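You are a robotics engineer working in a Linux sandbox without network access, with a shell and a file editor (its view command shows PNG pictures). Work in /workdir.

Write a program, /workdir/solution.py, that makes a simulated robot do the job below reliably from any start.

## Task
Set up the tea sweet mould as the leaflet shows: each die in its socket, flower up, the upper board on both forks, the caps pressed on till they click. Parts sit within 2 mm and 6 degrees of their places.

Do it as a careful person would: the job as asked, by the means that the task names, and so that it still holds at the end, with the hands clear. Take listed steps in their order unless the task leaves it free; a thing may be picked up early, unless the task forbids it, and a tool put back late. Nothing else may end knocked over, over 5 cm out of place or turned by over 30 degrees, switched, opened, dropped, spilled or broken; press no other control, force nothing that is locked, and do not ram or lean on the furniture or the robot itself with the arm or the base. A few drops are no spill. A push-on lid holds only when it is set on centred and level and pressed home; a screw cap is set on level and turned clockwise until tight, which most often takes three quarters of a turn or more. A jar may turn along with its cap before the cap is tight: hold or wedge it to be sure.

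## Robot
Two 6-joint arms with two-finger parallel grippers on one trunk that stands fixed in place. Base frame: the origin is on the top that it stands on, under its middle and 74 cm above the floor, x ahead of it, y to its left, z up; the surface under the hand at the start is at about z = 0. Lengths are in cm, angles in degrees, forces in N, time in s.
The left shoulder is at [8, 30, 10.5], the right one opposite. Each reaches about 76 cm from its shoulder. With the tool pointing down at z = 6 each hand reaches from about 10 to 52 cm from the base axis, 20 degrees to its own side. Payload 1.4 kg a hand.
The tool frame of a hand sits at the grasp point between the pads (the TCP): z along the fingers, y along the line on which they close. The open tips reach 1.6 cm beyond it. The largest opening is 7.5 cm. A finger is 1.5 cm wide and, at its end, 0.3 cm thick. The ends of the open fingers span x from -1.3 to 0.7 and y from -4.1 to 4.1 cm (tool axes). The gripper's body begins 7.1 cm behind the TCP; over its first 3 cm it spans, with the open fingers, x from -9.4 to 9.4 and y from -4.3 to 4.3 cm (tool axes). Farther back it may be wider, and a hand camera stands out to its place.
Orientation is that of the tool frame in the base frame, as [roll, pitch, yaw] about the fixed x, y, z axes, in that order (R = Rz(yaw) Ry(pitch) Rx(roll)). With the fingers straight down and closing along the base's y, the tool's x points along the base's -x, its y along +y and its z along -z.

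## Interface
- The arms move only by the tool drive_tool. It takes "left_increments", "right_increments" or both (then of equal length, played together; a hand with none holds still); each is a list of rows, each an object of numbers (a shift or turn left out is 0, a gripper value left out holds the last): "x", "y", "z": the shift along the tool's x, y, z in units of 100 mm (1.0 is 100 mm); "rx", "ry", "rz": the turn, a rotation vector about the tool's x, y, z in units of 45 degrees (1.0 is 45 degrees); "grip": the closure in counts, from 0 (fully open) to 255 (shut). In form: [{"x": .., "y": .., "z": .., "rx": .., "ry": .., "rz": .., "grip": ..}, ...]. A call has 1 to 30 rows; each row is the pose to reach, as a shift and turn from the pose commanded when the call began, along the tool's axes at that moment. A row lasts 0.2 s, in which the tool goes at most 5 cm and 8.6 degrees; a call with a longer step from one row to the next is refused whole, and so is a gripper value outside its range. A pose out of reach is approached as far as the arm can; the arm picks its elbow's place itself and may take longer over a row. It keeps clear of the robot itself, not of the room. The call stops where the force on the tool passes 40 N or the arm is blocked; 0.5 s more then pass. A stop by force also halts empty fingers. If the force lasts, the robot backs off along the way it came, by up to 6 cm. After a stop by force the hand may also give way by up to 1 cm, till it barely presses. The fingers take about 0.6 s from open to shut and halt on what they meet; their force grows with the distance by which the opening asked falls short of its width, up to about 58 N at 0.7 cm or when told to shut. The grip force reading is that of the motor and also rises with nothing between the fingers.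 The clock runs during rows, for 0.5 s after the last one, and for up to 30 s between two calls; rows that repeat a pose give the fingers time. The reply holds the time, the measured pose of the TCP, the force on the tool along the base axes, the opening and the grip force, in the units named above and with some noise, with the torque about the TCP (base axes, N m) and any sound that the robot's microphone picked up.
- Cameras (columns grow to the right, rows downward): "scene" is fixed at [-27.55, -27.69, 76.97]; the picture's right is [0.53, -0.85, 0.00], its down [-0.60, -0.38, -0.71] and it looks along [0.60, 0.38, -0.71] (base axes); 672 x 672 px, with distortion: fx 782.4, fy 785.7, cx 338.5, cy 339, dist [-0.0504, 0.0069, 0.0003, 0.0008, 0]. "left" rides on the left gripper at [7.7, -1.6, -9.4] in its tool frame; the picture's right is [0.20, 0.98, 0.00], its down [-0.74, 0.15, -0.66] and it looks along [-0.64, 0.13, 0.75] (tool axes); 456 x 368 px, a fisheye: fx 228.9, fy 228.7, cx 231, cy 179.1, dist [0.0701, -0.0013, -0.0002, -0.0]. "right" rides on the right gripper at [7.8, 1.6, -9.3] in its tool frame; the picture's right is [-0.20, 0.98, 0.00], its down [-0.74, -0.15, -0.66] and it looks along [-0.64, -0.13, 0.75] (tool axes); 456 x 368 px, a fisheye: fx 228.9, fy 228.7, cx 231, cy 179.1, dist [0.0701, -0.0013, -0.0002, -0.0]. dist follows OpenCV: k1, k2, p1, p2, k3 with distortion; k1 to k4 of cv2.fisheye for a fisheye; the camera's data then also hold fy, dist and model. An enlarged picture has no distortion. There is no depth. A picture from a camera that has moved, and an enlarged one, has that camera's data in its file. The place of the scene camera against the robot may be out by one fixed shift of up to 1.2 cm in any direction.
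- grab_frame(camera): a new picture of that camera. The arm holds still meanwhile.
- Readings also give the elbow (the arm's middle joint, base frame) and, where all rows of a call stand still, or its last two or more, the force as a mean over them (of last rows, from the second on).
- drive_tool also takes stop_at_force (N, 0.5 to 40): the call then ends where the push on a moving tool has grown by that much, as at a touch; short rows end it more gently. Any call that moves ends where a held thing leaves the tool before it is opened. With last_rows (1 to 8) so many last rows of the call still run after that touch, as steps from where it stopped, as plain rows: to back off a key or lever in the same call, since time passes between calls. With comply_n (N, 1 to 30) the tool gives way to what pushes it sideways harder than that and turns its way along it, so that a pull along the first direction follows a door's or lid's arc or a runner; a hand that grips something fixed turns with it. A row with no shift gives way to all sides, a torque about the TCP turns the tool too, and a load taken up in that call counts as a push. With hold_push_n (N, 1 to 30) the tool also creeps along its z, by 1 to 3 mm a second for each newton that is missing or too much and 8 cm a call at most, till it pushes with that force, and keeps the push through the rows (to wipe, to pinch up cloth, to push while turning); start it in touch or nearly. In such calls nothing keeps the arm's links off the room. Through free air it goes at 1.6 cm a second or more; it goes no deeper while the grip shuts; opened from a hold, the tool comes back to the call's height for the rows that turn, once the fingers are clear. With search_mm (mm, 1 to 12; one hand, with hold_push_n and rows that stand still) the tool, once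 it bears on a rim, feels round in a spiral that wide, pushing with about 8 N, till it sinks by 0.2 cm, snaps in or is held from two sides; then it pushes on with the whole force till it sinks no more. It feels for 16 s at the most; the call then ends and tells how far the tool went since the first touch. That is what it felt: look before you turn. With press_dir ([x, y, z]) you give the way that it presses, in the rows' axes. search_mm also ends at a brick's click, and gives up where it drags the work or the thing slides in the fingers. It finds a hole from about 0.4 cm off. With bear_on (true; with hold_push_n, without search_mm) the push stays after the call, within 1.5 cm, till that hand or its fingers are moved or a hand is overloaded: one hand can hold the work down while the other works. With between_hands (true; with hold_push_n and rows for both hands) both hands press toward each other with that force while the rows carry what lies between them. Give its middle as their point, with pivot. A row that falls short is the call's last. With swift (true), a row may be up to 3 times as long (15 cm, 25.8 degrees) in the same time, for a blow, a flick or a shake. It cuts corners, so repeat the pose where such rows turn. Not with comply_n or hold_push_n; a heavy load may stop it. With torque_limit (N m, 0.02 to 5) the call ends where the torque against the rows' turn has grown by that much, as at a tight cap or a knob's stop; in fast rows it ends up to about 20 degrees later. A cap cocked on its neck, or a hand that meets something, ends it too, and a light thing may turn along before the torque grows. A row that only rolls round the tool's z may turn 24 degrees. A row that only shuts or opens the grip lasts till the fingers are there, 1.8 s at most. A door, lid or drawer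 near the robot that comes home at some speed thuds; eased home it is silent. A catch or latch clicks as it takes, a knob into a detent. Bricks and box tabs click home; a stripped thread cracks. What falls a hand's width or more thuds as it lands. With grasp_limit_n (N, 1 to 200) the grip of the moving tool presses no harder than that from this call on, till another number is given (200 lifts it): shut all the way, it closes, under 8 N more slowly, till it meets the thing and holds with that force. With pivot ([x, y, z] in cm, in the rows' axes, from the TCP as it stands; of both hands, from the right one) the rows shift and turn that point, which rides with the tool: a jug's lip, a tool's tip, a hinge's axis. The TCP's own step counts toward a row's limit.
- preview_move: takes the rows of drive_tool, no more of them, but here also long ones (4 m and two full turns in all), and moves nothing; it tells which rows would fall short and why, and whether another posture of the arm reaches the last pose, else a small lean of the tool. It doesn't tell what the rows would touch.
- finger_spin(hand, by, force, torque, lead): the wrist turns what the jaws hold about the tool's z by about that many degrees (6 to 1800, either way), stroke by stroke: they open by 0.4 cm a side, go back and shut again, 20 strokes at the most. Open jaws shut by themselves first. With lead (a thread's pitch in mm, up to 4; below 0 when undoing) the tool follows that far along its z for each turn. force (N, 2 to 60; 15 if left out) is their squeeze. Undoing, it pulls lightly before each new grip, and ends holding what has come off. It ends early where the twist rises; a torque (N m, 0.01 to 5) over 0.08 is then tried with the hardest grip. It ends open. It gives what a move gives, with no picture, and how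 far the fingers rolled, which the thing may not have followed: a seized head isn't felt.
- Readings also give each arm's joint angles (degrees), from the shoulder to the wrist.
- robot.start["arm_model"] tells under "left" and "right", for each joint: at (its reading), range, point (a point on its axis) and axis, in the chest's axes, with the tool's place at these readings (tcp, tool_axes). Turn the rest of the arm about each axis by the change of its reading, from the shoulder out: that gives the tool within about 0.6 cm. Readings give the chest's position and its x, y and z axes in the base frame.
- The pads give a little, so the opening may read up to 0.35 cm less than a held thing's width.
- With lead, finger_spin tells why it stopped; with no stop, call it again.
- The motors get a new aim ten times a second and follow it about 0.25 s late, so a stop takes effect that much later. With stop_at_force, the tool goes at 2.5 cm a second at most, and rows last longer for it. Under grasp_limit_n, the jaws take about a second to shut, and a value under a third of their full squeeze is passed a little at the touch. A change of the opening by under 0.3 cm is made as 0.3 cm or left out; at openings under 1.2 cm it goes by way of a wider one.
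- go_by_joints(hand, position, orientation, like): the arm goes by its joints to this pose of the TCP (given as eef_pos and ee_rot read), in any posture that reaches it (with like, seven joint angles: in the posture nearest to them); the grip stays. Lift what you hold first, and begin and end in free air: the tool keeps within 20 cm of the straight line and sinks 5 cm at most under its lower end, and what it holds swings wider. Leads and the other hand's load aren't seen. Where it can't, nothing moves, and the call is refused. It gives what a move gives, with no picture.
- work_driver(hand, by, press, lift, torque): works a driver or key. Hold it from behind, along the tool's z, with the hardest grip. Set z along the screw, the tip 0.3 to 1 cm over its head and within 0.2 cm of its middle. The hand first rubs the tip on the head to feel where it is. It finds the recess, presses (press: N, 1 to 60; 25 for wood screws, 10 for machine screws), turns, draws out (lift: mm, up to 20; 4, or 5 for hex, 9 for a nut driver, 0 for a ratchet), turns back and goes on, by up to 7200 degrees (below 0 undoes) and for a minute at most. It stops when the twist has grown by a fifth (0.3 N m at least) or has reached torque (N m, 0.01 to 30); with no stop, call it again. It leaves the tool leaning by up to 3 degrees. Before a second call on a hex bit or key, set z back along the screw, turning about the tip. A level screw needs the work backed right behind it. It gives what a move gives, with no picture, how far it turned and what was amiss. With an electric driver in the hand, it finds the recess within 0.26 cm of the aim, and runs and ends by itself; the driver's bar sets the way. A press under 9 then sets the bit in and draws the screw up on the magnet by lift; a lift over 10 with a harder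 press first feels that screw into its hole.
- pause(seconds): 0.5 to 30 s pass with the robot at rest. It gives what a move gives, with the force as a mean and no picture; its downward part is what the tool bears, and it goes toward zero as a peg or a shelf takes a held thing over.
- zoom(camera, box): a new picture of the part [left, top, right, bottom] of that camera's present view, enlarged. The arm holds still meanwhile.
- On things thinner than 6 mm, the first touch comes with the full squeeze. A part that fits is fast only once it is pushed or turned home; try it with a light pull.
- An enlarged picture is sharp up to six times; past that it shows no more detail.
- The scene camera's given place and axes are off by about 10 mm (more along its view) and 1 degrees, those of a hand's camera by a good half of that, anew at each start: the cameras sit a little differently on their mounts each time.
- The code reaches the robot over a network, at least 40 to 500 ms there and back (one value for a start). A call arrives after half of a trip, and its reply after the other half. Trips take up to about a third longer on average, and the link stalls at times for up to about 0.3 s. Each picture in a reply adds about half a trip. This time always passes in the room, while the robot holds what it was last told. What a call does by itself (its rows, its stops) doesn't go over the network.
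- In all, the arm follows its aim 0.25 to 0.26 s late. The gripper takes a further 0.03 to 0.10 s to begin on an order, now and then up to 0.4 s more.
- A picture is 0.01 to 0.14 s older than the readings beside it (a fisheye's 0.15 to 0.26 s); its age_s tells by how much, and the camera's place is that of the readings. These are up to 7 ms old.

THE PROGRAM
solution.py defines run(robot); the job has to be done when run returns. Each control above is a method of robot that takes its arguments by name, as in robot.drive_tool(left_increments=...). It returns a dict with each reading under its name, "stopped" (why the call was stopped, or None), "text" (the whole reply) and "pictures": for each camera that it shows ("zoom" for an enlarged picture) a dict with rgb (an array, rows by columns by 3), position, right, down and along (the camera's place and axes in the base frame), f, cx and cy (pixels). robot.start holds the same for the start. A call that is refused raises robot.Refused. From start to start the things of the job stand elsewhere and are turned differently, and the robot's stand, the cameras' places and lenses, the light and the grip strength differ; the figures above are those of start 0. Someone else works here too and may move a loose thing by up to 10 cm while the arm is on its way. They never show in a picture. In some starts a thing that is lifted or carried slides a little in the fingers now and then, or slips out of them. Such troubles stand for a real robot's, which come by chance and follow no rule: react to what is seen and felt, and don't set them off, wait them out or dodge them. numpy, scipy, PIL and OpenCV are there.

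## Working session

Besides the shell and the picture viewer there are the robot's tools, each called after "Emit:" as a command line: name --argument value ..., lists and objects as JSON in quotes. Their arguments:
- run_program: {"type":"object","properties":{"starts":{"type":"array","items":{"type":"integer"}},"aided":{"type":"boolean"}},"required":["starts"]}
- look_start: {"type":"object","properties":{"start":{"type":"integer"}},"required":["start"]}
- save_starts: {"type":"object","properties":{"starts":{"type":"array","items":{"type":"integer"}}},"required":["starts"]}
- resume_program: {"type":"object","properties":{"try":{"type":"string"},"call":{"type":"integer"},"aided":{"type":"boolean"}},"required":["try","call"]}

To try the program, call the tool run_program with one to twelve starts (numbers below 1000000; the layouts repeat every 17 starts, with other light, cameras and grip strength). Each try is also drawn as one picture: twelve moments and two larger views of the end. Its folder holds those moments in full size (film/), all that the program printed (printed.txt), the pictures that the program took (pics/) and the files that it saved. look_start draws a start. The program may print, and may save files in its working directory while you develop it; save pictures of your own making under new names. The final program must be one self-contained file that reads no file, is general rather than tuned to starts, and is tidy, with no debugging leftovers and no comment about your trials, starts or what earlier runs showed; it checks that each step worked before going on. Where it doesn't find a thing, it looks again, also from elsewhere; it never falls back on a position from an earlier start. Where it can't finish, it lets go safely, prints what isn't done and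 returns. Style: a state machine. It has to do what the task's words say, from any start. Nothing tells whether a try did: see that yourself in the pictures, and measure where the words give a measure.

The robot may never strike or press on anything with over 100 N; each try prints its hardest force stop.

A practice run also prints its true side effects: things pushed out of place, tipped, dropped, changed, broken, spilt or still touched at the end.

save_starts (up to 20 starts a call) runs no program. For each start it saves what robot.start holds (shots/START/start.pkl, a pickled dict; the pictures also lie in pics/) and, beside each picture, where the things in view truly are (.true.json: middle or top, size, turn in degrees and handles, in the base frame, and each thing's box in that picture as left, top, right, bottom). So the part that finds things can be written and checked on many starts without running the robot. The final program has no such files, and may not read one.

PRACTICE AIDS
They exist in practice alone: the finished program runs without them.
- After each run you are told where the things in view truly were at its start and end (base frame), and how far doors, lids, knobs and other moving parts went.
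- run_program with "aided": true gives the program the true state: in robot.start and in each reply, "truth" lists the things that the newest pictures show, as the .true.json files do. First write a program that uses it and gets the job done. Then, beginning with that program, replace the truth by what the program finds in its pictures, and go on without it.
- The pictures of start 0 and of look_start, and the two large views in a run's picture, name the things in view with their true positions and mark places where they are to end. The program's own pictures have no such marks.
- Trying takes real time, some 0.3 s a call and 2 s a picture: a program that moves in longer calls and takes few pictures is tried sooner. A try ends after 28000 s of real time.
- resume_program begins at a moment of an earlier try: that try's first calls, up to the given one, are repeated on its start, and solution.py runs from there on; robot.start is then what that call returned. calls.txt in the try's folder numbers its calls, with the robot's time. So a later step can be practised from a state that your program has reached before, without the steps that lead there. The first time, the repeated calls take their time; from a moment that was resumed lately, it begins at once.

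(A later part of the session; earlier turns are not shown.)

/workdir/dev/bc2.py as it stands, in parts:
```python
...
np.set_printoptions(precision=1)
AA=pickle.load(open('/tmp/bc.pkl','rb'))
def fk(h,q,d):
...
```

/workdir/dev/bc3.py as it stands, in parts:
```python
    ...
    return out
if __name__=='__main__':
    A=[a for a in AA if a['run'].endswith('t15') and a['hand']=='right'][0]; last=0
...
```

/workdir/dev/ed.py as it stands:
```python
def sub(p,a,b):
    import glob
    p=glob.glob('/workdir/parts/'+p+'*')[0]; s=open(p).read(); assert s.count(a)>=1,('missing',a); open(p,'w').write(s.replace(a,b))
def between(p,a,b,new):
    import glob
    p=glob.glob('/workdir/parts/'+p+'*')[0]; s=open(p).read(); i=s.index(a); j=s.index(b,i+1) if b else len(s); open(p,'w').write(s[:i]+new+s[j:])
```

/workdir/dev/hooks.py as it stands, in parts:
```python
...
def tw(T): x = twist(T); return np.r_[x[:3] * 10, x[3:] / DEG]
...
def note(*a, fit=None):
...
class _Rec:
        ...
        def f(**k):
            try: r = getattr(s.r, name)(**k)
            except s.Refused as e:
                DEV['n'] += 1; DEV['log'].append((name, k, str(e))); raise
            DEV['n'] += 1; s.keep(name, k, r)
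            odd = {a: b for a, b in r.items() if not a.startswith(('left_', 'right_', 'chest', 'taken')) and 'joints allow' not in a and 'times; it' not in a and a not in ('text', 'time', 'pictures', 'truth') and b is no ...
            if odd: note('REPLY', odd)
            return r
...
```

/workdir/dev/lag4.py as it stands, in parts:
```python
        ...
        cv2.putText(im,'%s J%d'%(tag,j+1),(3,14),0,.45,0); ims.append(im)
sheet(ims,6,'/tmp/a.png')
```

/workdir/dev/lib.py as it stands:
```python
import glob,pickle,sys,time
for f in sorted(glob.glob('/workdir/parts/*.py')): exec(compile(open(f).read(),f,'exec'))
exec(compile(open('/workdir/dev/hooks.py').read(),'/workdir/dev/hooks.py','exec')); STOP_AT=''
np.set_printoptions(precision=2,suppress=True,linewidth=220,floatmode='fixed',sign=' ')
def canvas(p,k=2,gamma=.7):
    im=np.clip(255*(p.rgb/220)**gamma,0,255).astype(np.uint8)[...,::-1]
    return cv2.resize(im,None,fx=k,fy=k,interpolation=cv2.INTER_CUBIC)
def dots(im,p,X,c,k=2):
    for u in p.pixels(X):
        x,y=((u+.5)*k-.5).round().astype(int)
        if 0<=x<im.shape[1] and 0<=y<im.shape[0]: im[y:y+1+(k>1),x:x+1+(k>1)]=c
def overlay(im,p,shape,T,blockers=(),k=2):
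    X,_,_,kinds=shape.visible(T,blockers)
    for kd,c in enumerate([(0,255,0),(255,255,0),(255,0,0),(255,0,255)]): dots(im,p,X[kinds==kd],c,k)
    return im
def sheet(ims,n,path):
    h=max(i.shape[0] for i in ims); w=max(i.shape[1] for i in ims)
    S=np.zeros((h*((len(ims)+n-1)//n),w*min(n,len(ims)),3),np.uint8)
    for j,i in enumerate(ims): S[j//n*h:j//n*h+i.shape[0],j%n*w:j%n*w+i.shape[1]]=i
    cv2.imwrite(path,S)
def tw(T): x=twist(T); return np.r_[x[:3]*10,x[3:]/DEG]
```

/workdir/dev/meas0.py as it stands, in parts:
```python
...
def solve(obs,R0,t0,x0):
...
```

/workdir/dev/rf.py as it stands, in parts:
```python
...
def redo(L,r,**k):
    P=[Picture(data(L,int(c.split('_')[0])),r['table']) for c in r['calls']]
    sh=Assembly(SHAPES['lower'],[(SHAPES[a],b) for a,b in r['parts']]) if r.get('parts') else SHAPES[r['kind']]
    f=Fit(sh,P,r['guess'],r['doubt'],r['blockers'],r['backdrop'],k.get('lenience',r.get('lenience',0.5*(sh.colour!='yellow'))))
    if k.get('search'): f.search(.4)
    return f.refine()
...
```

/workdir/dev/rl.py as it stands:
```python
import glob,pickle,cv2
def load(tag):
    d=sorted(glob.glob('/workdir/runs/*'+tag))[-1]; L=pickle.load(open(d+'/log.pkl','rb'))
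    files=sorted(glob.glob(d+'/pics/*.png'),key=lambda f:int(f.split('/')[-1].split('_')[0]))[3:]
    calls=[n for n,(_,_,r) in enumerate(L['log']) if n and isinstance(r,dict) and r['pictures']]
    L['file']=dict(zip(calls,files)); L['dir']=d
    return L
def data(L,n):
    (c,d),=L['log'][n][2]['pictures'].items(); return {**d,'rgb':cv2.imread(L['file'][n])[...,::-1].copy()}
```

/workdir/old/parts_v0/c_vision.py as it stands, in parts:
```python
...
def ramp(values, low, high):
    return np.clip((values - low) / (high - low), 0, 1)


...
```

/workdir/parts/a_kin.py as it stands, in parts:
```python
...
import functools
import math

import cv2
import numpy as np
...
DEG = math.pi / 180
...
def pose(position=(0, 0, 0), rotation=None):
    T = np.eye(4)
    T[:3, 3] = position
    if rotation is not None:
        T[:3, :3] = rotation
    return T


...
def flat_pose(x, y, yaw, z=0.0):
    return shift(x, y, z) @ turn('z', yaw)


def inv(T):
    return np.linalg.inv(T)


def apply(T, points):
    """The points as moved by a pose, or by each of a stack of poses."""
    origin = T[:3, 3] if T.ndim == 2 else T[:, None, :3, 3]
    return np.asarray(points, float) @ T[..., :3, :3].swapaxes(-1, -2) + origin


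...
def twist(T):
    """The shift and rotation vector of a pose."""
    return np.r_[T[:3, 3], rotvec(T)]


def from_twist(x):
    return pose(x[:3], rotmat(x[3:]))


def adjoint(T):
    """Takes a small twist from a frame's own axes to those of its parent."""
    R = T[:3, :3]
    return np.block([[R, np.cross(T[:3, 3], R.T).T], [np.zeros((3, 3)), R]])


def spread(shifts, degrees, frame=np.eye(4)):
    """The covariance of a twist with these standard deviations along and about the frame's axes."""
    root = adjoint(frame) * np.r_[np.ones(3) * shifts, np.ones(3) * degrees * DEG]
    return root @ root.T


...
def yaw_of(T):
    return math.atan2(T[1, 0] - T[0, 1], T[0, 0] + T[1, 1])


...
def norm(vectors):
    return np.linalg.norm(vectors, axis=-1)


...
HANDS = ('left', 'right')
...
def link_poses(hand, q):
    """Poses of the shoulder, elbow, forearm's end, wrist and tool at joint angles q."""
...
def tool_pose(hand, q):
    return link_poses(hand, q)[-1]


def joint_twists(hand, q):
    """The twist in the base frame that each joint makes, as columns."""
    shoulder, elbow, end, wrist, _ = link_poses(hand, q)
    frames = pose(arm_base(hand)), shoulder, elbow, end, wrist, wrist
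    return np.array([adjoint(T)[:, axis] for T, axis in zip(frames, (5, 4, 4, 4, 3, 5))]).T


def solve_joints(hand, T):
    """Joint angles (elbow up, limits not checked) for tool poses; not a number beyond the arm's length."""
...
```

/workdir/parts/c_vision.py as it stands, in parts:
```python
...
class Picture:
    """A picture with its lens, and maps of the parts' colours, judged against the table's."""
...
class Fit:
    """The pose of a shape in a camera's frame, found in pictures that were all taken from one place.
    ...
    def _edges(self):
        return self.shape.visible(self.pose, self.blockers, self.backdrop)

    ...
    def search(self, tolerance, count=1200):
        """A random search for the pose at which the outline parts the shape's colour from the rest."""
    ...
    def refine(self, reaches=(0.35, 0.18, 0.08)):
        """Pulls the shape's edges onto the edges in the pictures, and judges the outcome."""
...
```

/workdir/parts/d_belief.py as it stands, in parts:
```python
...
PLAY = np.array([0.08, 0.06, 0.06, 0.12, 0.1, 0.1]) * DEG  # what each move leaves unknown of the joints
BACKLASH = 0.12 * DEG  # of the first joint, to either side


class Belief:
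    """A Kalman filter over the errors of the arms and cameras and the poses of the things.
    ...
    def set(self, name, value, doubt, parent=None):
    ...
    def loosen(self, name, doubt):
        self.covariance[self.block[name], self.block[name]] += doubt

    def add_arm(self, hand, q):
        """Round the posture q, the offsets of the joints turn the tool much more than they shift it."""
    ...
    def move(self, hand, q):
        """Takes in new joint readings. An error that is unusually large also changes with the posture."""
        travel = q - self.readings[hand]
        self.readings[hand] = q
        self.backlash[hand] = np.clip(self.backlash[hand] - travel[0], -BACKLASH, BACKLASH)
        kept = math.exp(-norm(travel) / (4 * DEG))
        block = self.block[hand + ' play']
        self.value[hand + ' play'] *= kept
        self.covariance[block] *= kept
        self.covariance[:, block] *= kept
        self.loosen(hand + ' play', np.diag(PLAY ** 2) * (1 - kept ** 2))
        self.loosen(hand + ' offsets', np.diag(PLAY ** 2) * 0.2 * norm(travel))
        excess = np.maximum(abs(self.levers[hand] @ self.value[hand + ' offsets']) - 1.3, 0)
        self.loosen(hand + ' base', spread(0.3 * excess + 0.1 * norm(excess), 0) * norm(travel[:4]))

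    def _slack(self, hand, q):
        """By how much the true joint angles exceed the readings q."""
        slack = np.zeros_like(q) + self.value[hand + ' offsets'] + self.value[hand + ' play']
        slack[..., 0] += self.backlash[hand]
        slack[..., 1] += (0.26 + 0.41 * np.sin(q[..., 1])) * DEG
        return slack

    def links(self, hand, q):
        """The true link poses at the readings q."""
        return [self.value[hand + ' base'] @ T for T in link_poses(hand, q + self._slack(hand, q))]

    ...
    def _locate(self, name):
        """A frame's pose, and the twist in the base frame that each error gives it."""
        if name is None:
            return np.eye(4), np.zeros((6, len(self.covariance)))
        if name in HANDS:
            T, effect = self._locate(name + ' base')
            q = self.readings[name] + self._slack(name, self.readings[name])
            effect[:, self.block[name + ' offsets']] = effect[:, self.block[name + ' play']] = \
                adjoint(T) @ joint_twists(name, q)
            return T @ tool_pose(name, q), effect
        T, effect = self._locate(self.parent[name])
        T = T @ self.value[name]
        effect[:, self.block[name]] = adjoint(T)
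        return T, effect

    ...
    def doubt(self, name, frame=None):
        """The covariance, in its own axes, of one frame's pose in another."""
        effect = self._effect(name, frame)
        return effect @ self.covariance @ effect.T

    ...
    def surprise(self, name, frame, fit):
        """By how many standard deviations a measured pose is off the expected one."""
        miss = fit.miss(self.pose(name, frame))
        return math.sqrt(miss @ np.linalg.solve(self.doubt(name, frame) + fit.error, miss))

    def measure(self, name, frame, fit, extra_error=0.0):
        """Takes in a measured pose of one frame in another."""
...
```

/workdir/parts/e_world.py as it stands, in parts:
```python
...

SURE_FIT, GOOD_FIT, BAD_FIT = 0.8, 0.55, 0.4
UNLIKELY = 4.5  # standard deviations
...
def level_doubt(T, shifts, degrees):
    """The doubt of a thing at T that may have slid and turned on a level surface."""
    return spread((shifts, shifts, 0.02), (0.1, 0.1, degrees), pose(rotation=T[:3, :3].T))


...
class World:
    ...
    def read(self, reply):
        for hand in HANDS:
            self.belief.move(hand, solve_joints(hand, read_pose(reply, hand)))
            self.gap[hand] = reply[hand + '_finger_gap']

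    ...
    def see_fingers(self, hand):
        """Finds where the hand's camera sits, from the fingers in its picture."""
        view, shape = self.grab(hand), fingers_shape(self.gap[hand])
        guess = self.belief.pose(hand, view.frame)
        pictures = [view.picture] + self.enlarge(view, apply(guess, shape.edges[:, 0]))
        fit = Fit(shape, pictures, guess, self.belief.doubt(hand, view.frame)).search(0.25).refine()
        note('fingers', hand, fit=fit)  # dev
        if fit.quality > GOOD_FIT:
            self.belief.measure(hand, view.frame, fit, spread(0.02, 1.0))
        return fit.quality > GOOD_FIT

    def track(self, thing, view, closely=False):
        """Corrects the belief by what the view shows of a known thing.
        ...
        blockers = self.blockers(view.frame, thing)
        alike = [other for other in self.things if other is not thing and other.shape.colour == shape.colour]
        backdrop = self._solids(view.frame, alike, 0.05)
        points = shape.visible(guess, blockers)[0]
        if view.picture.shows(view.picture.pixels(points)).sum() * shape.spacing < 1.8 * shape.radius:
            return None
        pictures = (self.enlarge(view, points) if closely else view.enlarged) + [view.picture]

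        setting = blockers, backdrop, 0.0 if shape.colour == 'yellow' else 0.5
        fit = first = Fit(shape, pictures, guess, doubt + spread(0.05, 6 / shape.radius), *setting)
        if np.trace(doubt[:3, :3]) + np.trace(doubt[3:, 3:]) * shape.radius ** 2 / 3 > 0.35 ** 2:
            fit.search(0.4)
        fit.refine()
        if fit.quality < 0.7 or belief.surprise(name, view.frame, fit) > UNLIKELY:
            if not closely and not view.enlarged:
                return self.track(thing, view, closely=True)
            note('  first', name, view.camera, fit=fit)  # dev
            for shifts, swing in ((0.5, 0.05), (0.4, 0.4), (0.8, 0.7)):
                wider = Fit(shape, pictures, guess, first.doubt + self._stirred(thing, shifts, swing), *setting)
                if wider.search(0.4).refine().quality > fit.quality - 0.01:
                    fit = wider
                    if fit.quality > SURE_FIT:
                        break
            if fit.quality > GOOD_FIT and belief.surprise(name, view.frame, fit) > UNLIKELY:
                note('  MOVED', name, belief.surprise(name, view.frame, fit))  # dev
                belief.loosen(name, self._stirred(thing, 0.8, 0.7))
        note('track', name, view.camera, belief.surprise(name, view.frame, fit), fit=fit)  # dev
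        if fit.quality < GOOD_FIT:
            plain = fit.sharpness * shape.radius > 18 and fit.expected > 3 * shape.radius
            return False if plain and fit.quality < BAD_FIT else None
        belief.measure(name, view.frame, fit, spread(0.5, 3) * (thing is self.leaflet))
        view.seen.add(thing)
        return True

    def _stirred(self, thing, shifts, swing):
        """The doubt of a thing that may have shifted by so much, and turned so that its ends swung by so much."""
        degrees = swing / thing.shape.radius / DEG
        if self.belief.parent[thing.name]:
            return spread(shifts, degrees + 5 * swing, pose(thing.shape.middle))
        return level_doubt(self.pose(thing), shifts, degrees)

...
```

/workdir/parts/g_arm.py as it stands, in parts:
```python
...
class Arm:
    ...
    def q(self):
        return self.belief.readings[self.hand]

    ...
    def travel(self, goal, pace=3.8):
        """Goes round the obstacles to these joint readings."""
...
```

```bash
cd /workdir/dev && cat > rep2.py <<'E'
from lib import *
AA=pickle.load(open('/tmp/bc.pkl','rb'))
class F:
    def __init__(s,T,E): s.pose=T; s.error=E
    def miss(s,e): return twist(inv(e)@s.pose)
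class B(Belief):
    rule=None; walk=1.0; mode=0
    def lost(self,hand,q):
        c=-self.levers[hand]@self.value[hand+' offsets'] if self.mode==0 else apply(self.value[hand+' base'],self.tcp)-self.tcp
        if self.rule is None: return 0.0,c
        J=adjoint(inv(pose(tool_pose(hand,q)[:3,3])))@joint_twists(hand,q)
        return 1-min(1,self.rule(J,c)),c
    def move(self,hand,q):
        L=self.levers[hand]; travel=q-self.readings[hand]; self.levers[hand]=L*0; Belief.move(self,hand,q); self.levers[hand]=L
        excess=np.maximum(abs(L@self.value[hand+' offsets'])-1.3,0)*self.walk
        self.loosen(hand+' base',spread(0.3*excess+0.1*norm(excess),0)*norm(travel[:4]))
    def _locate(self,name):
        T,effect=Belief._locate(self,name)
        if name in HANDS:
            l,c=self.lost(name,self.readings[name]); S=pose(-l*c); T=S@T; effect=adjoint(S)@effect
            if self.mode==0: effect[:3,self.block[name+' offsets']]+=l*self.levers[name]
            else: effect[:3,self.block[name+' base']]-=l*adjoint(inv(pose(self.tcp)))[:3]
        return T,effect
def replay(A,**k):
    h=A['hand']; b=B(); b.__dict__.update(k); b.tcp=tool_pose(h,A['home'])[:3,3]; b.add_arm(h,A['home']); fr=h+' camera'; b.set(fr,A['mount'],spread(.7,.4),h)
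    b.measure(h,fr,F(*A['fingers'])); LL=[]; S=[]; cur={}
    for o in A['obs']:
        b.move(h,o['q']); b.backlash[h]=-BACKLASH*o['s'][0]; f=F(o['T'],o['E']); n=o['key'][0]
        if cur.get(n)!=o['key']:
            cur[n]=o['key']; T=b.pose(fr)@f.pose; T=flat_pose(*T[:2,3],yaw_of(T)); b.set(n,T,level_doubt(T,5,20))
        s=b.surprise(n,fr,f); LL.append(18*math.log1p(s*s/12)+np.linalg.slogdet(b.doubt(n,fr)+f.error)[1]-np.linalg.slogdet(f.error)[1]); S.append(s)
        if s>4.5: b.loosen(n,level_doubt(b.pose(n),.8,2))
        b.measure(n,fr,f)
    return sum(LL),(np.array(S)>4.5).sum(),b
def dq(J,c,lam=0):
    J=J*np.array([.01,.01,.01,1,1,1])[:,None]; return J.T@np.linalg.solve(J@J.T+(lam**2+1e-12)*np.eye(6),np.r_[c*.01,0,0,0])
if __name__=='__main__':
    X=[a for a in AA if a['run'][-3:] in('t15','t32') and a['hand']=='right']; print([(a['run'],len(a['obs'])) for a in X])
    R={'none':None}
    for L in (.12,.15,.2): R['norm%.2f'%L]=lambda J,c,L=L:L/(norm(dq(J,c))+1e-9)
    for L in (6,7,8,8.6): R['max%.1f'%L]=lambda J,c,L=L:L*DEG/(abs(dq(J,c)).max()+1e-9)
    for name,r in R.items():
        print(name,*[' m%d w%.1f '%(m,w)+' '.join('%.0f/%d'%replay(a,rule=r,walk=w,mode=m)[:2] for a in X) for m in (0,1) for w in (1,.3)],flush=True)
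E
time python rep2.py
```

```text
[('018_start15', 124), ('018_start32', 166)]
none  m0 w1.0 2312/3 3155/2  m0 w0.3 2307/15 3190/16  m1 w1.0 2312/3 3155/2  m1 w0.3 2307/15 3190/16
norm0.12  m0 w1.0 2251/3 3053/1  m0 w0.3 2044/3 2828/3  m1 w1.0 2323/5 3256/5  m1 w0.3 2475/17 3169/18
norm0.15  m0 w1.0 2242/3 3044/1  m0 w0.3 2009/3 2776/2  m1 w1.0 2346/4 3173/4  m1 w0.3 2388/14 3026/11
norm0.20  m0 w1.0 2233/3 3045/2  m0 w0.3 1978/3 2737/2  m1 w1.0 2326/3 3109/2  m1 w0.3 2364/16 3016/7
max6.0  m0 w1.0 2235/3 3036/1  m0 w0.3 2008/3 2792/1  m1 w1.0 2368/6 3139/2  m1 w0.3 2400/18 3162/17
max7.0  m0 w1.0 2230/3 3029/1  m0 w0.3 1987/3 2762/2  m1 w1.0 2316/5 3149/3  m1 w0.3 2360/15 3022/11
max8.0  m0 w1.0 2226/3 3029/1  m0 w0.3 1955/3 2729/3  m1 w1.0 2301/4 3091/2  m1 w0.3 2267/14 3040/13
max8.6  m0 w1.0 2228/3 3031/1  m0 w0.3 1962/3 2712/2  m1 w1.0 2295/3 3089/2  m1 w0.3 2252/9 2989/10
real	1m24.864s
user	1m22.198s
sys	0m0.083s
```

```bash
cd /workdir/dev && cat > rep3.py <<'E'
from rep2 import *
X=[a for a in AA if a['run'][-3:] in('t15','t32') and a['hand']=='right']
R={}
for L in (.2,.25): R['norm%.2f'%L]=lambda J,c,L=L:L/(norm(dq(J,c))+1e-9)
for L in (7.5,8,8.6,9.5): R['max%.1f'%L]=lambda J,c,L=L:L*DEG/(abs(dq(J,c)).max()+1e-9)
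for name,r in R.items():
    print(name,*[' w%.2f '%w+' '.join('%.0f/%d'%replay(a,rule=r,walk=w)[:2] for a in X) for w in (.15,.05,0)],flush=True)
for a in AA:
    r=[replay(a,rule=r,walk=w) for r,w in ((None,1),(None,0),(R['max8.0'],.3),(R['max8.0'],0),(R['max8.6'],0))]
    b=r[-1][2]; print(a['run'][-7:],a['hand'],*['%.0f/%d'%x[:2] for x in r],-b.levers[a['hand']]@b.value[a['hand']+' offsets'],flush=True)
E
time python rep3.py
```

```text
norm0.20  w0.15 1956/3 2711/2  w0.05 2013/5 2823/10  w0.00 2098/7 2924/16
norm0.25  w0.15 2004/3 2711/2  w0.05 2106/8 2758/6  w0.00 2150/12 2818/10
max7.5  w0.15 1942/4 2761/3  w0.05 2011/6 2882/14  w0.00 2088/6 3009/16
max8.0  w0.15 1917/3 2715/3  w0.05 1958/5 2803/7  w0.00 2009/7 2927/15
max8.6  w0.15 1916/3 2654/3  w0.05 1924/4 2679/5  w0.00 1967/6 2739/9
max9.5  w0.15 1938/4 2647/2  w0.05 1944/4 2646/8  w0.00 1974/5 2702/8
_start1 left 295/0 295/0 295/0 295/0 295/0 [ 0.98  0.08 -0.06]
_start1 right 1193/0 1193/0 1193/0 1193/0 1193/0 [ 0.23 -0.03 -0.20]
start15 left 237/0 237/0 237/0 237/0 237/0 [ 0.70 -0.41 -0.24]
start15 right 2312/3 3078/33 1955/3 2009/7 1967/6 [ 4.56 -0.29 -0.63]
start19 left 669/0 669/0 669/0 669/0 669/0 [-0.86  0.28  0.12]
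start19 right 982/0 982/0 982/0 982/0 982/0 [ 0.90  0.35 -0.03]
start24 left 274/0 274/0 274/0 274/0 274/0 [-0.76  0.86  0.17]
start24 right 1091/1 1091/1 1091/1 1091/1 1091/1 [ 0.59  0.12  0.09]
start25 left 430/1 430/1 430/1 430/1 430/1 [ 0.47  1.31 -0.01]
start25 right 994/2 994/2 994/2 994/2 994/2 [ 0.88 -0.13 -0.04]
start27 left 997/1 960/1 958/1 960/1 960/1 [ 1.82  0.16 -0.10]
start27 right 502/1 502/1 502/1 502/1 502/1 [ 0.74 -0.29 -0.42]
start28 left 1080/3 1080/3 1080/3 1080/3 1080/3 [ 0.63 -0.47 -0.23]
start28 right 575/0 575/0 575/0 575/0 575/0 [-0.46 -0.47 -0.11]
start31 left 329/0 329/0 329/0 329/0 329/0 [-0.20  0.12 -0.05]
start31 right 1223/2 1223/2 1223/2 1223/2 1223/2 [ 0.72 -0.47  0.08]
start32 left 180/0 180/0 182/0 182/0 180/0 [ 0.70 -0.47 -0.20]
start32 right 3155/2 4105/40 2729/3 2927/15 2739/9 [ 4.56 -0.27 -0.76]
start33 left 865/2 865/2 865/2 865/2 865/2 [ 1.31  0.20  0.18]
start33 right 670/1 670/1 670/1 670/1 670/1 [ 0.26 -0.27 -0.25]
_start4 left 733/0 733/0 733/0 733/0 733/0 [-0.30  0.27 -0.13]
_start4 right 943/0 943/0 943/0 943/0 943/0 [-0.32  0.60 -0.10]Traceback (most recent call last):
  File "/workdir/dev/rep3.py", line 9, in <module>
    r=[replay(a,rule=r,walk=w) for r,w in ((None,1),(None,0),(R['max8.0'],.3),(R['max8.0'],0),(R['max8.6'],0))]
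       ~~~~~~^^^^^^^^^^^^^^^^^
  File "/workdir/dev/rep2.py", line 26, in replay
    b.measure(h,fr,F(*A['fingers'])); LL=[]; S=[]; cur={}
                      ~^^^^^^^^^^^
KeyError: 'fingers'

real	1m45.029s
user	1m42.198s
sys	0m0.119s
```

```bash
cd /workdir && sed -n 18,56p parts/c_vision.py; cat dev/t4.py; grep -n "cap" runs/018_start31/notes.txt | grep -E "MOVED|first|identify" | head -20; ls runs/018_start31/pics | wc -l
```

```text
class Picture:
    """A picture with its lens, and maps of the parts' colours, judged against the table's."""

    def __init__(self, data, table_colour=None):
        self.pose = pose(data['position'], Rotation.from_matrix(
            np.array([data['right'], data['down'], data['along']]).T).as_matrix())
        self.focal = np.array([data['f'], data.get('fy', data['f'])])
        self.centre = np.array([data['cx'], data['cy']])
        self.fisheye = data.get('model') == 'fisheye'
        self.distortion = data.get('dist', (0, 0))
        self.size = np.array(data['rgb'].shape[1::-1])
        self.rgb = cv2.GaussianBlur(data['rgb'].astype(np.float32), (0, 0), 0.8)
        logs = np.log(self.rgb + 6)
        tint = logs[..., :2] - logs[..., 1:]
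        if table_colour is None:
            likely = (abs(tint[..., 0] - 0.27) < 0.18) & (tint[..., 1] < tint[..., 0] - 0.06) & (logs[..., 1] > 4)
            table_colour = np.median(np.dstack([tint, logs[..., 1]])[likely], 0) if likely.sum() > 500 \
                else np.array([0.23, 0.07, 4.8])
        self.table_colour = table_colour
        red, yellow = (tint - table_colour[:2]).astype(np.float32).transpose(2, 0, 1)
        light = (logs[..., 1] - table_colour[2]).astype(np.float32)
        self.maps = {
            'yellow': ramp(yellow - 0.6 * np.maximum(red, 0), 0.08, 0.22) * ramp(red, 0.42, 0.25)
            * ramp(light, -1.9, -1.4),
            'wood': ramp(red + 0.3 * yellow, 0.15, 0.4) * ramp(red, 0.12, 0.25) * ramp(light, -0.1, -0.5),
            'red': ramp(red - 1.2 * yellow, 0.45, 0.8) * ramp(light + red, -1.6, -1.0),
            'white': paper_map(ramp(red, -0.06, -0.12) * ramp(yellow, 0.16, 0.08), light),
            'black': ramp(red, 0.1, -0.05) * ramp(light, -0.5, -0.9),
            'light': logs.mean(2),
        }

    def silhouettes(self, shape, distance):
        """The map of the colour of a shape at this distance, with the patches of paint on it filled in."""
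        size = 2 * int(0.45 * self.focal[0] / max(distance, 5)) + 1 if PAINT in shape.kinds else 1
        return cv2.morphologyEx(self.maps[shape.colour], cv2.MORPH_CLOSE, np.ones((size, size)))

    def pixels(self, points):
        """Where points of the camera's frame show."""
from rf import *
L=load('018_start31'); r=L['refit'][184]; P=[Picture(data(L,int(c.split('_')[0])),r['table']) for c in r['calls']]
p=P[0]; k=p.size[0]/340
for y in range(200,320,10):
    c=p.rgb[int(y*k),int(175*k)]; lg=np.log(c+6); print(y,c,lg[:2]-lg[1:]-r['table'][:2],'%.2f'%(lg[1]-r['table'][2]),'%.2f'%p.maps['red'][int(y*k),int(175*k)])
for x in (30,50,300,320):
    c=p.rgb[int(250*k),int(x*k)]; lg=np.log(c+6); print('finger',c,lg[:2]-lg[1:]-r['table'][:2])
for n in range(469,480):
    nm,k,rep=L['log'][n]; print(n,nm,{a:(len(b),{u:round(v,3) for u,v in b[0].items()}) if 'incr' in a else b for a,b in k.items()}, rep if isinstance(rep,str) else (rep.get('right_joint angles'),rep.get('right_eef_pos')))
15:24 20s identify cap scene rival 0 [67.5 -36.1 -0.0] 0.00 0.00 F12 q0.90 p0.00 e12 s42 [1.1 -0.9 -1.9 0.5 -0.2 1.9]
16:25 20s identify cap scene rival 0 [45.1 -40.5 -0.0] 0.00 0.00 F13 q0.87 p0.00 e12 s39 [1.1 -1.3 -1.2 0.6 -0.1 12.9]
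37:38 47s identify cap left rival 0 [25.7 -9.3 0.0] 0.00 0.00 F34 q0.00 p0.00 e0 s0 [0.0 0.0 0.0 0.0 0.0 0.0]
46:44 63s identify cap right rival 0 [31.9 -20.0 0.0] 0.00 0.00 F42 q0.00 p0.00 e0 s0 [3.4 1.6 0.1 1.1 -0.0 11.6]
47:45 63s identify cap right rival 0 [37.3 -26.7 0.0] 0.00 0.00 F43 q0.00 p0.00 e0 s0 [2.1 1.4 -0.9 -1.4 0.2 -10.4]
198:175 237s identify cap right rival 0 [26.9 -13.2 0.0] 0.00 0.00 F109 q0.00 p0.00 e0 s0 [0.0 0.0 0.0 0.0 0.0 0.0]
404:372 484s   first cap 2 right F184 q0.31 p0.00 e8 s104 [-2.5 -2.7 -2.1 -0.6 -1.8 0.3]
405:372 484s   MOVED cap 2 13.45
411:377 501s   first cap 2 right F187 q0.66 p0.00 e10 s40 [0.5 -0.1 -1.1 -1.0 -0.5 2.6]
417:381 505s   first cap 2 right F190 q0.64 p0.00 e10 s40 [-0.0 0.0 -0.2 0.5 -1.6 3.5]
421:384 508s   first cap 2 right F193 q0.60 p0.00 e7 s40 [0.2 0.1 1.8 0.1 0.9 -0.1]
434:396 544s   first cap 2 right F195 q0.48 p0.00 e9 s97 [0.6 -0.1 0.6 -0.2 -3.6 0.1]
436:402 554s identify cap right rival 0 [19.5 -46.9 1.3] 21.18 90.00 F197 q0.68 p0.00 e11 s62 [0.1 -2.6 -1.0 -15.2 -0.2 0.0]
475:439 608s   first cap 1 right F212 q0.83 p0.00 e9 s42 [-2.0 -0.0 1.5 0.8 11.0 -0.2]
476:439 608s   MOVED cap 1 7.36
480
```

```bash
cd /workdir/dev && cat rf.py; sed -n 398,440p ../runs/018_start31/notes.txt | cut -c1-130
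```

```text
"""rf.py RUN PATTERN : redo logged 'track' fits with the present code"""
from lib import *
from rl import *
import re
def redo(L,r,**k):
    P=[Picture(data(L,int(c.split('_')[0])),r['table']) for c in r['calls']]
    sh=Assembly(SHAPES['lower'],[(SHAPES[a],b) for a,b in r['parts']]) if r.get('parts') else SHAPES[r['kind']]
    f=Fit(sh,P,r['guess'],r['doubt'],r['blockers'],r['backdrop'],k.get('lenience',r.get('lenience',0.5*(sh.colour!='yellow'))))
    if k.get('search'): f.search(.4)
    return f.refine()
if __name__=='__main__':
  for tag in sys.argv[2:]:
    L=load(tag); out=[]
    for r in L['refit']:
        if re.search(sys.argv[1],r['line']): out.append('%s>%.0f'%(re.search(r' q0\.(\d\d)',r['line'])[1],100*redo(L,r).quality))
    print(tag,' '.join(out))
364 475s STATE take
365 475s track cap 2 right 0.91 F183 q0.74 p0.00 e8 s20 [-0.1 0.6 -0.0 -1.5 0.2 0.9]
365 475s grasp error [-2.0 -1.1 -1.5 0.4 -0.4 0.3]
366 477s grasp error [1.1 -0.2 2.9 -0.1 0.1 -0.1]
367 478s grasp error [-1.6 1.2 -4.5 -0.2 -0.2 -0.0]
369 482s gap 2.46 2.60
372 484s   first cap 2 right F184 q0.31 p0.00 e8 s104 [-2.5 -2.7 -2.1 -0.6 -1.8 0.3]
372 484s   MOVED cap 2 13.45
372 484s track cap 2 right 3.15 F185 q0.57 p0.00 e11 s89 [1.4 -16.6 -21.8 -29.7 -9.9 7.6]
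372 484s in hand [-6.7 -3.2 21.4 -2.8 -31.6 -6.4]
372 484s STATE carry
372 484s travel right 5 [65.0 -4.7 111.5 68.8 24.5 -86.9]
377 501s track lower board right 2.27 F186 q0.89 p0.00 e55 s33 [-0.1 0.2 0.3 0.5 0.2 0.2]
377 501s   first cap 2 right F187 q0.66 p0.00 e10 s40 [0.5 -0.1 -1.1 -1.0 -0.5 2.6]
377 501s track cap 2 right 1.63 F188 q0.68 p0.00 e10 s40 [0.6 -0.1 -0.8 -1.3 0.0 -3.0]
377 501s STATE insert
378 504s   nudge 0.14 [1.0 -1.0 0.5 -0.2 -0.2 0.0]
379 505s   nudge 0.05 [-0.0 0.4 0.1 0.2 0.1 0.5]
381 505s track lower board right 1.62 F189 q0.94 p0.00 e50 s35 [0.1 0.5 0.3 0.3 0.0 0.2]
381 505s   first cap 2 right F190 q0.64 p0.00 e10 s40 [-0.0 0.0 -0.2 0.5 -1.6 3.5]
381 505s track cap 2 right 0.90 F191 q0.64 p0.00 e10 s40 [-0.0 0.0 -0.2 0.5 -1.6 3.5]
381 505s align 0.09 [0.0 0.2 -0.1 0.8 0.3 2.7]
384 508s track lower board right 1.70 F192 q0.96 p0.00 e45 s39 [0.2 0.0 -0.6 0.3 0.1 0.0]
384 508s   first cap 2 right F193 q0.60 p0.00 e7 s40 [0.2 0.1 1.8 0.1 0.9 -0.1]
384 508s track cap 2 right 1.21 F194 q0.60 p0.00 e7 s40 [0.2 0.1 1.8 0.1 0.9 -0.1]
384 508s INSERTED cap by the round die [-0.5 -1.5 -3.3 -0.2 0.3 0.1]
384 508s STATE press
385 514s PRESSED 14 
386 518s PRESSED 20 
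387 522s PRESSED 26 
388 526s PRESSED 31 
389 530s PRESSED 35 
389 530s SETBACK the cap by the round die doesn't click
389 530s STATE recover
392 537s STATE set_down
392 537s travel right 3 [5.2 -0.9 123.2 69.6 22.4 -50.6]
396 544s   first cap 2 right F195 q0.48 p0.00 e9 s97 [0.6 -0.1 0.6 -0.2 -3.6 0.1]
396 544s track cap 2 right 4.73 F196 q0.54 p0.00 e9 s105 [2.3 -0.0 7.8 -1.1 -5.5 11.5]
402 554s identify cap right rival 0 [19.5 -46.9 1.3] 21.18 90.00 F197 q0.68 p0.00 e11 s62 [0.1 -2.6 -1.0 -15.2 -0.2 0.0]
402 554s STATE choose
402 554s STATE inspect
406 562s track lower board right 1.42 F198 q0.96 p0.00 e130 s20 [0.4 0.4 -0.4 0.1 0.2 -0.1]
406 562s track upper board right 1.77 F199 q0.93 p0.00 e95 s20 [0.0 0.3 -0.4 0.5 0.1 -0.1]
```

```bash
cd /workdir/dev && python cm.py start31 right 355 371; cat > t5.py <<'E'
from rf import *
src=open('/workdir/parts/c_vision.py').read()
V={'old':"ramp(red - 1.2 * yellow, 0.45, 0.8) * ramp(light + red, -1.6, -1.0)",
'a':"ramp(red - 1.2 * yellow, 0.45, 0.8) * ramp(light + 2 * red, -1.4, -0.8)",
'b':"ramp(red - 1.2 * yellow, 0.4, 0.7) * ramp(light + 2 * red, -1.4, -0.8)",
'c':"ramp(red - 1.2 * yellow, 0.4, 0.7) * ramp(light + 2 * red, -1.8, -1.2)"}
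Ls=[load('018_start%d'%s) for s in (31,1,4,5,15,19,24,25,27,28,32,33)]
res={}
for k,v in V.items():
    exec(src.replace(V['old'],v)); Picture.call=None; q=[]
    for L in Ls:
        for r in L['refit']:
            if re.search('(track|first) cap',r['line']):
                f=redo(L,r); q.append((f.quality,norm(f.offset[:3]),L['dir'][-7:],r['line']))
    res[k]=q; a=np.array([x[0] for x in q]); print(k,len(a),np.percentile(a,[1,3,10,25,50,75]),np.percentile([x[1] for x in q],[50,90]),flush=True)
for i in np.argsort([min(res[k][i][0] for k in V) for i in range(len(q))])[:16]: print(q[i][2],q[i][3][:44],*['%.2f'%res[k][i][0] for k in V])
E
time python t5.py
```

```text
357 2 q [  2.2 -10.4 102.3  57.6  11.2  85.6] lead [-0.0  0.4 -0.2 -0.2  0.4  0.3] p [ 40.0 -27.6  20.3] dp [ 0.2 -0.1 -0.0] F [-1  0  0] 
358 15 q [-18.9  38.2  66.1  70.1   2.2  42.0] lead [-0.1  0.4 -0.5  0.6 -0.2  0.1] p [ 47.1 -41.6   6.7] dp [-0.1  0.0 -0.0] F [-1  1  1] 
361 4 q [-18.7  38.5  68.3  68.4   2.0  42.6] lead [ 0.1  0.2  0.1 -0.0 -0.0  0.3] p [ 47.0 -41.3   5.5] dp [ 0.0  0.1 -0.2] F [-2  0  0] 
364 8 q [-18.6  39.4  74.0  61.3   2.7  42.7] lead [ 0.1  0.2  0.4 -0.4 -0.1 -0.1] p [ 47.1 -41.5   2.3] dp [-0.0  0.1 -0.3] F [ 0  0  0] 
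366 3 q [-18.5  39.5  75.1  60.2   2.0  42.4] lead [ 0.1  0.2 -0.2  0.2 -0.5 -0.2] p [ 47.0 -41.3   1.8] dp [ 0.1  0.2 -0.0] F [ 1  0  0] 
367 3 q [-18.7  39.4  73.4  61.7   2.2  42.4] lead [ 0.2  0.1  0.2 -0.2  0.1  0.4] p [ 47.2 -41.5   2.6] dp [ 0.0  0.2 -0.1] F [ 2 -1  0] 
368 3 q [-18.6  39.4  75.2  60.5   2.2  42.5] lead [ 0.1  0.1  0.0 -0.2  0.0  0.4] p [ 46.9 -41.3   1.8] dp [ 0.1  0.0 -0.1] F [ 2 -1  2] 
369 5 q [-18.7  39.5  75.1  60.5   2.1  42.8] lead [ 0.1  0.0  0.2 -0.3  0.2  0.1] p [ 46.9 -41.3   1.8] dp [ 0.0  0.0 -0.1] F [ 0  0 -1] 
370 9 q [-18.6  38.0  67.6  69.5   2.2  42.8] lead [ 0.1 -0.1 -0.9  0.7  0.1  0.2] p [ 46.9 -41.3   6.2] dp [ 0.1  0.0  0.5] F [-1  0  0] 
old 325 [ 0.11  0.63  0.82  0.87  0.91  0.94] [ 0.06  0.16]
a 325 [ 0.11  0.63  0.82  0.87  0.91  0.94] [ 0.06  0.16]
b 325 [ 0.11  0.63  0.82  0.87  0.91  0.94] [ 0.06  0.16]
c 325 [ 0.11  0.63  0.82  0.87  0.91  0.94] [ 0.06  0.16]
_start5 383 538s   first cap 2 right F180 q0.01 p0.0 0.01 0.01 0.01 0.01
_start5 383 538s track cap 2 right 0.93 F181 q0.01 p 0.01 0.01 0.01 0.01
start32 1466 2118s track cap 2 right 1.35 F545 q0.96 0.07 0.07 0.07 0.07
start15 666 858s track cap 1 right 1.28 F301 q0.93 p 0.09 0.09 0.09 0.09
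start15 483 629s   first cap 1 left F228 q0.16 p0.00 0.16 0.16 0.16 0.16
start15 483 629s track cap 1 left 1.47 F229 q0.19 p0 0.19 0.19 0.19 0.19
start31 396 544s   first cap 2 right F195 q0.48 p0.0 0.48 0.48 0.48 0.48
start31 396 544s track cap 2 right 4.73 F196 q0.54 p 0.52 0.52 0.52 0.52
start31 384 508s   first cap 2 right F193 q0.60 p0.0 0.60 0.60 0.60 0.60
start31 384 508s track cap 2 right 1.21 F194 q0.60 p 0.60 0.60 0.60 0.60
start31 381 505s   first cap 2 right F190 q0.64 p0.0 0.64 0.64 0.64 0.64
start31 381 505s track cap 2 right 0.90 F191 q0.64 p 0.64 0.64 0.64 0.64
start31 377 501s track cap 2 right 1.63 F188 q0.68 p 0.66 0.66 0.66 0.66
start31 377 501s   first cap 2 right F187 q0.66 p0.0 0.67 0.67 0.67 0.67
start33 453 736s track cap 2 right 0.31 F211 q0.70 p 0.69 0.69 0.69 0.69
start19 44 62s track cap 1 right 0.57 F60 q0.73 p0.0 0.73 0.73 0.73 0.73
real	1m1.194s
user	0m58.610s
sys	0m0.793s
```

```bash
cd /workdir/dev && sed -i "s/exec(src.replace(V\['old'\],v)); Picture.call=None/exec(src.replace(V['old'],v),sys.modules['rf'].__dict__)/" t5.py && time python t5.py
```

```text
old 325 [ 0.11  0.63  0.82  0.87  0.91  0.94] [ 0.06  0.16]
a 325 [ 0.11  0.57  0.81  0.87  0.91  0.94] [ 0.06  0.16]
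b 325 [ 0.11  0.57  0.82  0.87  0.91  0.94] [ 0.06  0.16]
c 325 [ 0.11  0.58  0.82  0.87  0.91  0.94] [ 0.06  0.16]
_start5 383 538s   first cap 2 right F180 q0.01 p0.0 0.01 0.01 0.01 0.01
_start5 383 538s track cap 2 right 0.93 F181 q0.01 p 0.01 0.01 0.01 0.01
start32 1466 2118s track cap 2 right 1.35 F545 q0.96 0.07 0.06 0.06 0.06
start15 666 858s track cap 1 right 1.28 F301 q0.93 p 0.09 0.09 0.09 0.09
start15 483 629s   first cap 1 left F228 q0.16 p0.00 0.16 0.16 0.16 0.16
start15 483 629s track cap 1 left 1.47 F229 q0.19 p0 0.19 0.19 0.19 0.19
start31 396 544s   first cap 2 right F195 q0.48 p0.0 0.48 0.51 0.52 0.52
start31 396 544s track cap 2 right 4.73 F196 q0.54 p 0.52 0.52 0.55 0.51
start31 384 508s track cap 2 right 1.21 F194 q0.60 p 0.60 0.56 0.56 0.56
start31 384 508s   first cap 2 right F193 q0.60 p0.0 0.60 0.56 0.56 0.56
start31 381 505s track cap 2 right 0.90 F191 q0.64 p 0.64 0.57 0.57 0.59
start31 381 505s   first cap 2 right F190 q0.64 p0.0 0.64 0.57 0.57 0.59
start31 377 501s track cap 2 right 1.63 F188 q0.68 p 0.66 0.58 0.60 0.58
start31 377 501s   first cap 2 right F187 q0.66 p0.0 0.67 0.68 0.69 0.69
start33 453 736s track cap 2 right 0.31 F211 q0.70 p 0.69 0.74 0.74 0.75
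start19 44 62s track cap 1 right 0.57 F60 q0.73 p0.0 0.73 0.73 0.73 0.73
real	0m59.868s
user	0m58.616s
sys	0m0.498s
```

```bash
cd /workdir/dev && cat > t6.py <<'E'
from rf import *
import rf
src=open('/workdir/parts/c_vision.py').read()
V={'old':"ramp(red - 1.2 * yellow, 0.45, 0.8) * ramp(light + red, -1.6, -1.0)",
'a':"ramp(red - 1.2 * yellow, 0.45, 0.8) * ramp(light + 2 * red, -1.4, -0.8)",
'b':"ramp(red - 1.2 * yellow, 0.4, 0.7) * ramp(light + 2 * red, -1.4, -0.8)",
'c':"ramp(red - 1.2 * yellow, 0.4, 0.7) * ramp(light + 2 * red, -1.8, -1.2)"}
L=load('018_start31'); ims=[]
for k,v in V.items():
    exec(src.replace(V['old'],v),rf.__dict__)
    for s in (0,1):
        f=redo(L,L['refit'][184],search=s); print(k,s,f.quality,tw(from_twist(f.offset)))
    p=f.pictures[0]; im=cv2.cvtColor((p.maps['red']*160).astype(np.uint8),8); dots(im,p,f._edges()[0],(0,255,0),1); ims.append(im)
sheet([canvas(p,1)]+ims[::2],3,'/tmp/a.png')
E
python t6.py
```

```text
old 0 0.8975289122693182 [-0.71 -0.09  0.50  0.08 -0.77 -0.58]
old 1 0.3242993341611564 [-2.57 -2.46 -1.61 -0.59 -0.33  0.56]
a 0 0.8975269016710989 [-0.72 -0.12  0.44  0.14 -0.67 -0.63]
a 1 0.8974746567566219 [-0.72 -0.15  0.52 -0.45 -0.62 -0.34]
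b 0 0.8975116555469222 [-0.72 -0.12  0.41  0.21 -0.64 -0.66]
b 1 0.8974882815863552 [-0.71 -0.11  0.56 -0.31 -0.82 -0.45]
c 0 0.8975013408668645 [-0.72 -0.13  0.41  0.25 -0.64 -0.64]
c 1 0.8939818631605072 [-0.73 -0.13  0.43  0.09 -0.48 -0.40]
```

View /tmp/a.png

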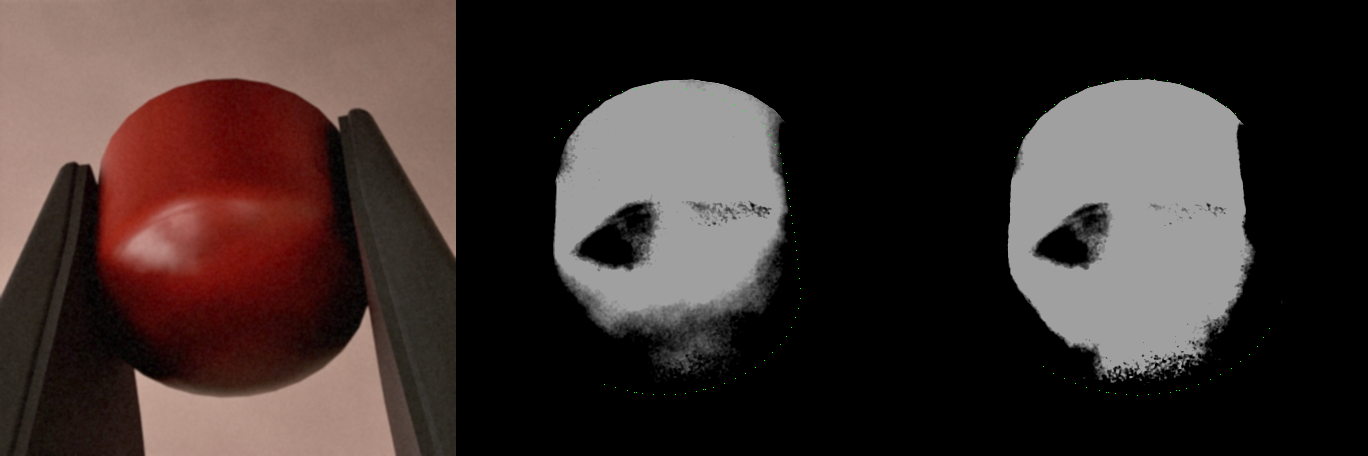

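```bash
cd /workdir/dev && cat > e1.py <<'E'
from ed import *
sub('c',"ramp(red - 1.2 * yellow, 0.45, 0.8) * ramp(light + red, -1.6, -1.0)","ramp(red - 1.2 * yellow, 0.4, 0.7) * ramp(light + 2 * red, -1.4, -0.8)")
sub('a',"import math\n","import math\nimport re\n")
sub('a','''    T = np.eye(4)
    T[:3, 3] = position
    if rotation is not None:
        T[:3, :3] = rotation
''','''    T = np.zeros(np.shape(position)[:-1] + (4, 4)) + np.eye(4)
    T[..., :3, 3] = position
    if rotation is not None:
        T[..., :3, :3] = rotation
''')
# belief
sub('d',"BACKLASH = 0.12 * DEG  # of the first joint, to either side\n","BACKLASH = 0.12 * DEG  # of the first joint, to either side\nMOST_MAKEUP = 9 * DEG  # the most by which any joint makes up for the offsets of the others\n")
sub('d',"spread(0.3 * excess + 0.1 * norm(excess), 0)","spread(0.06 * excess + 0.02 * norm(excess), 0)")
between('d','    def links(self','    def _locate','''    def _drift(self, hand, T):
        """The shift of a tool at T that each offset leaves, where the other joints can't make up for them."""
        probe = pose(self.levers[hand] @ self.value[hand + ' offsets'] / 1000)
        needed = abs(solve_joints(hand, probe @ T) - solve_joints(hand, T)).max(-1) * 1000
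        return np.multiply.outer(1 - MOST_MAKEUP / np.fmax(needed, MOST_MAKEUP), self.levers[hand])

    def _root(self, hand, T):
        """What takes the arm, with its tool at T, to where it truly is."""
        return self.value[hand + ' base'] @ pose(self._drift(hand, T) @ self.value[hand + ' offsets'])

    def links(self, hand, q):
        """The true link poses at the readings q."""
        links = link_poses(hand, q + self._slack(hand, q))
        return self._root(hand, links[-1]) @ links

    def joints(self, hand, T):
        """The readings at which the tool truly is at T."""
        tool = inv(self.value[hand + ' base']) @ T
        for _ in range(4):
            tool = inv(self._root(hand, tool)) @ T
        q = solve_joints(hand, tool)
        return q - self._slack(hand, q)

''')
sub('d','''            return T @ tool_pose(name, q), effect
''','''            tool = tool_pose(name, q)
            drift = self._drift(name, tool)
            effect[:3, self.block[name + ' offsets']] += drift
            return T @ pose(drift @ self.value[name + ' offsets']) @ tool, effect
''')
# track
between('e','        setting = blockers, backdrop,','        belief.measure(name, view.frame, fit, spread(0.5, 3)','''        setting = blockers, backdrop, 0.0 if shape.colour == 'yellow' else 0.5
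        vague = np.trace(doubt[:3, :3]) + np.trace(doubt[3:, 3:]) * shape.radius ** 2 / 3 > 0.35 ** 2
        doubt = doubt + spread(0.05, 6 / shape.radius)

        def improved(best, shifts, swing):
            wider = Fit(shape, pictures, guess, doubt + self._stirred(thing, shifts, swing), *setting)
            return wider if wider.search(0.4).refine().quality > best.quality - 0.01 else best

        fit = Fit(shape, pictures, guess, doubt, *setting).refine()
        fit = improved(fit, 0, 0) if vague else fit
        needed = GOOD_FIT
        if fit.quality < CLEAR_FIT or belief.surprise(name, view.frame, fit) > UNLIKELY:
            if not closely and not view.enlarged:
                return self.track(thing, view, closely=True)
            note('  first', name, view.camera, fit=fit)  # dev
            for shifts, swing in ((0.5, 0.05), (0.4, 0.4), (0.8, 0.7)):
                fit = improved(fit, shifts, swing)
                if fit.quality > SURE_FIT:
                    break
            if belief.surprise(name, view.frame, fit) > UNLIKELY:
                needed = CLEAR_FIT
                if fit.quality >= needed:
                    note('  MOVED', name, belief.surprise(name, view.frame, fit))  # dev
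                    belief.loosen(name, self._stirred(thing, 0.8, 0.7))
        note('track', name, view.camera, belief.surprise(name, view.frame, fit), fit=fit)  # dev
        if fit.quality < needed:
            plain = fit.sharpness * shape.radius > 18 and fit.expected > 3 * shape.radius
            return False if plain and fit.quality < BAD_FIT else None
''')
sub('e','SURE_FIT, GOOD_FIT, BAD_FIT = 0.8, 0.55, 0.4','SURE_FIT, CLEAR_FIT, GOOD_FIT, BAD_FIT = 0.8, 0.7, 0.55, 0.4')
sub('e',"[view.picture]\n\n        setting","[view.picture]\n        setting")
E
python e1.py; cd ..; grep -h -A1 MOVED runs/01[58]*/notes.txt | grep track | awk '{for(i=1;i<=NF;i++) if($i ~ /^q0/) print $i, $4, $5, $6}' | sort | head -24
```

```text
q0.56 diamond die right
q0.57 cap 2 right
q0.59 diamond die left
q0.59 upper board right
q0.60 upper board right
q0.60 upper board right
q0.61 upper board right
q0.63 upper board right
q0.65 upper board right
q0.67 upper board right
q0.72 upper board right
q0.72 upper board right
q0.73 fork 1 right
q0.74 lower board right
q0.76 lower board left
q0.77 lower board right
q0.77 upper board right
q0.78 fork 1 right
q0.78 lower board right
q0.78 lower board right
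q0.79 cap 1 right
q0.79 diamond die right
q0.80 lower board right
q0.80 lower board right
```

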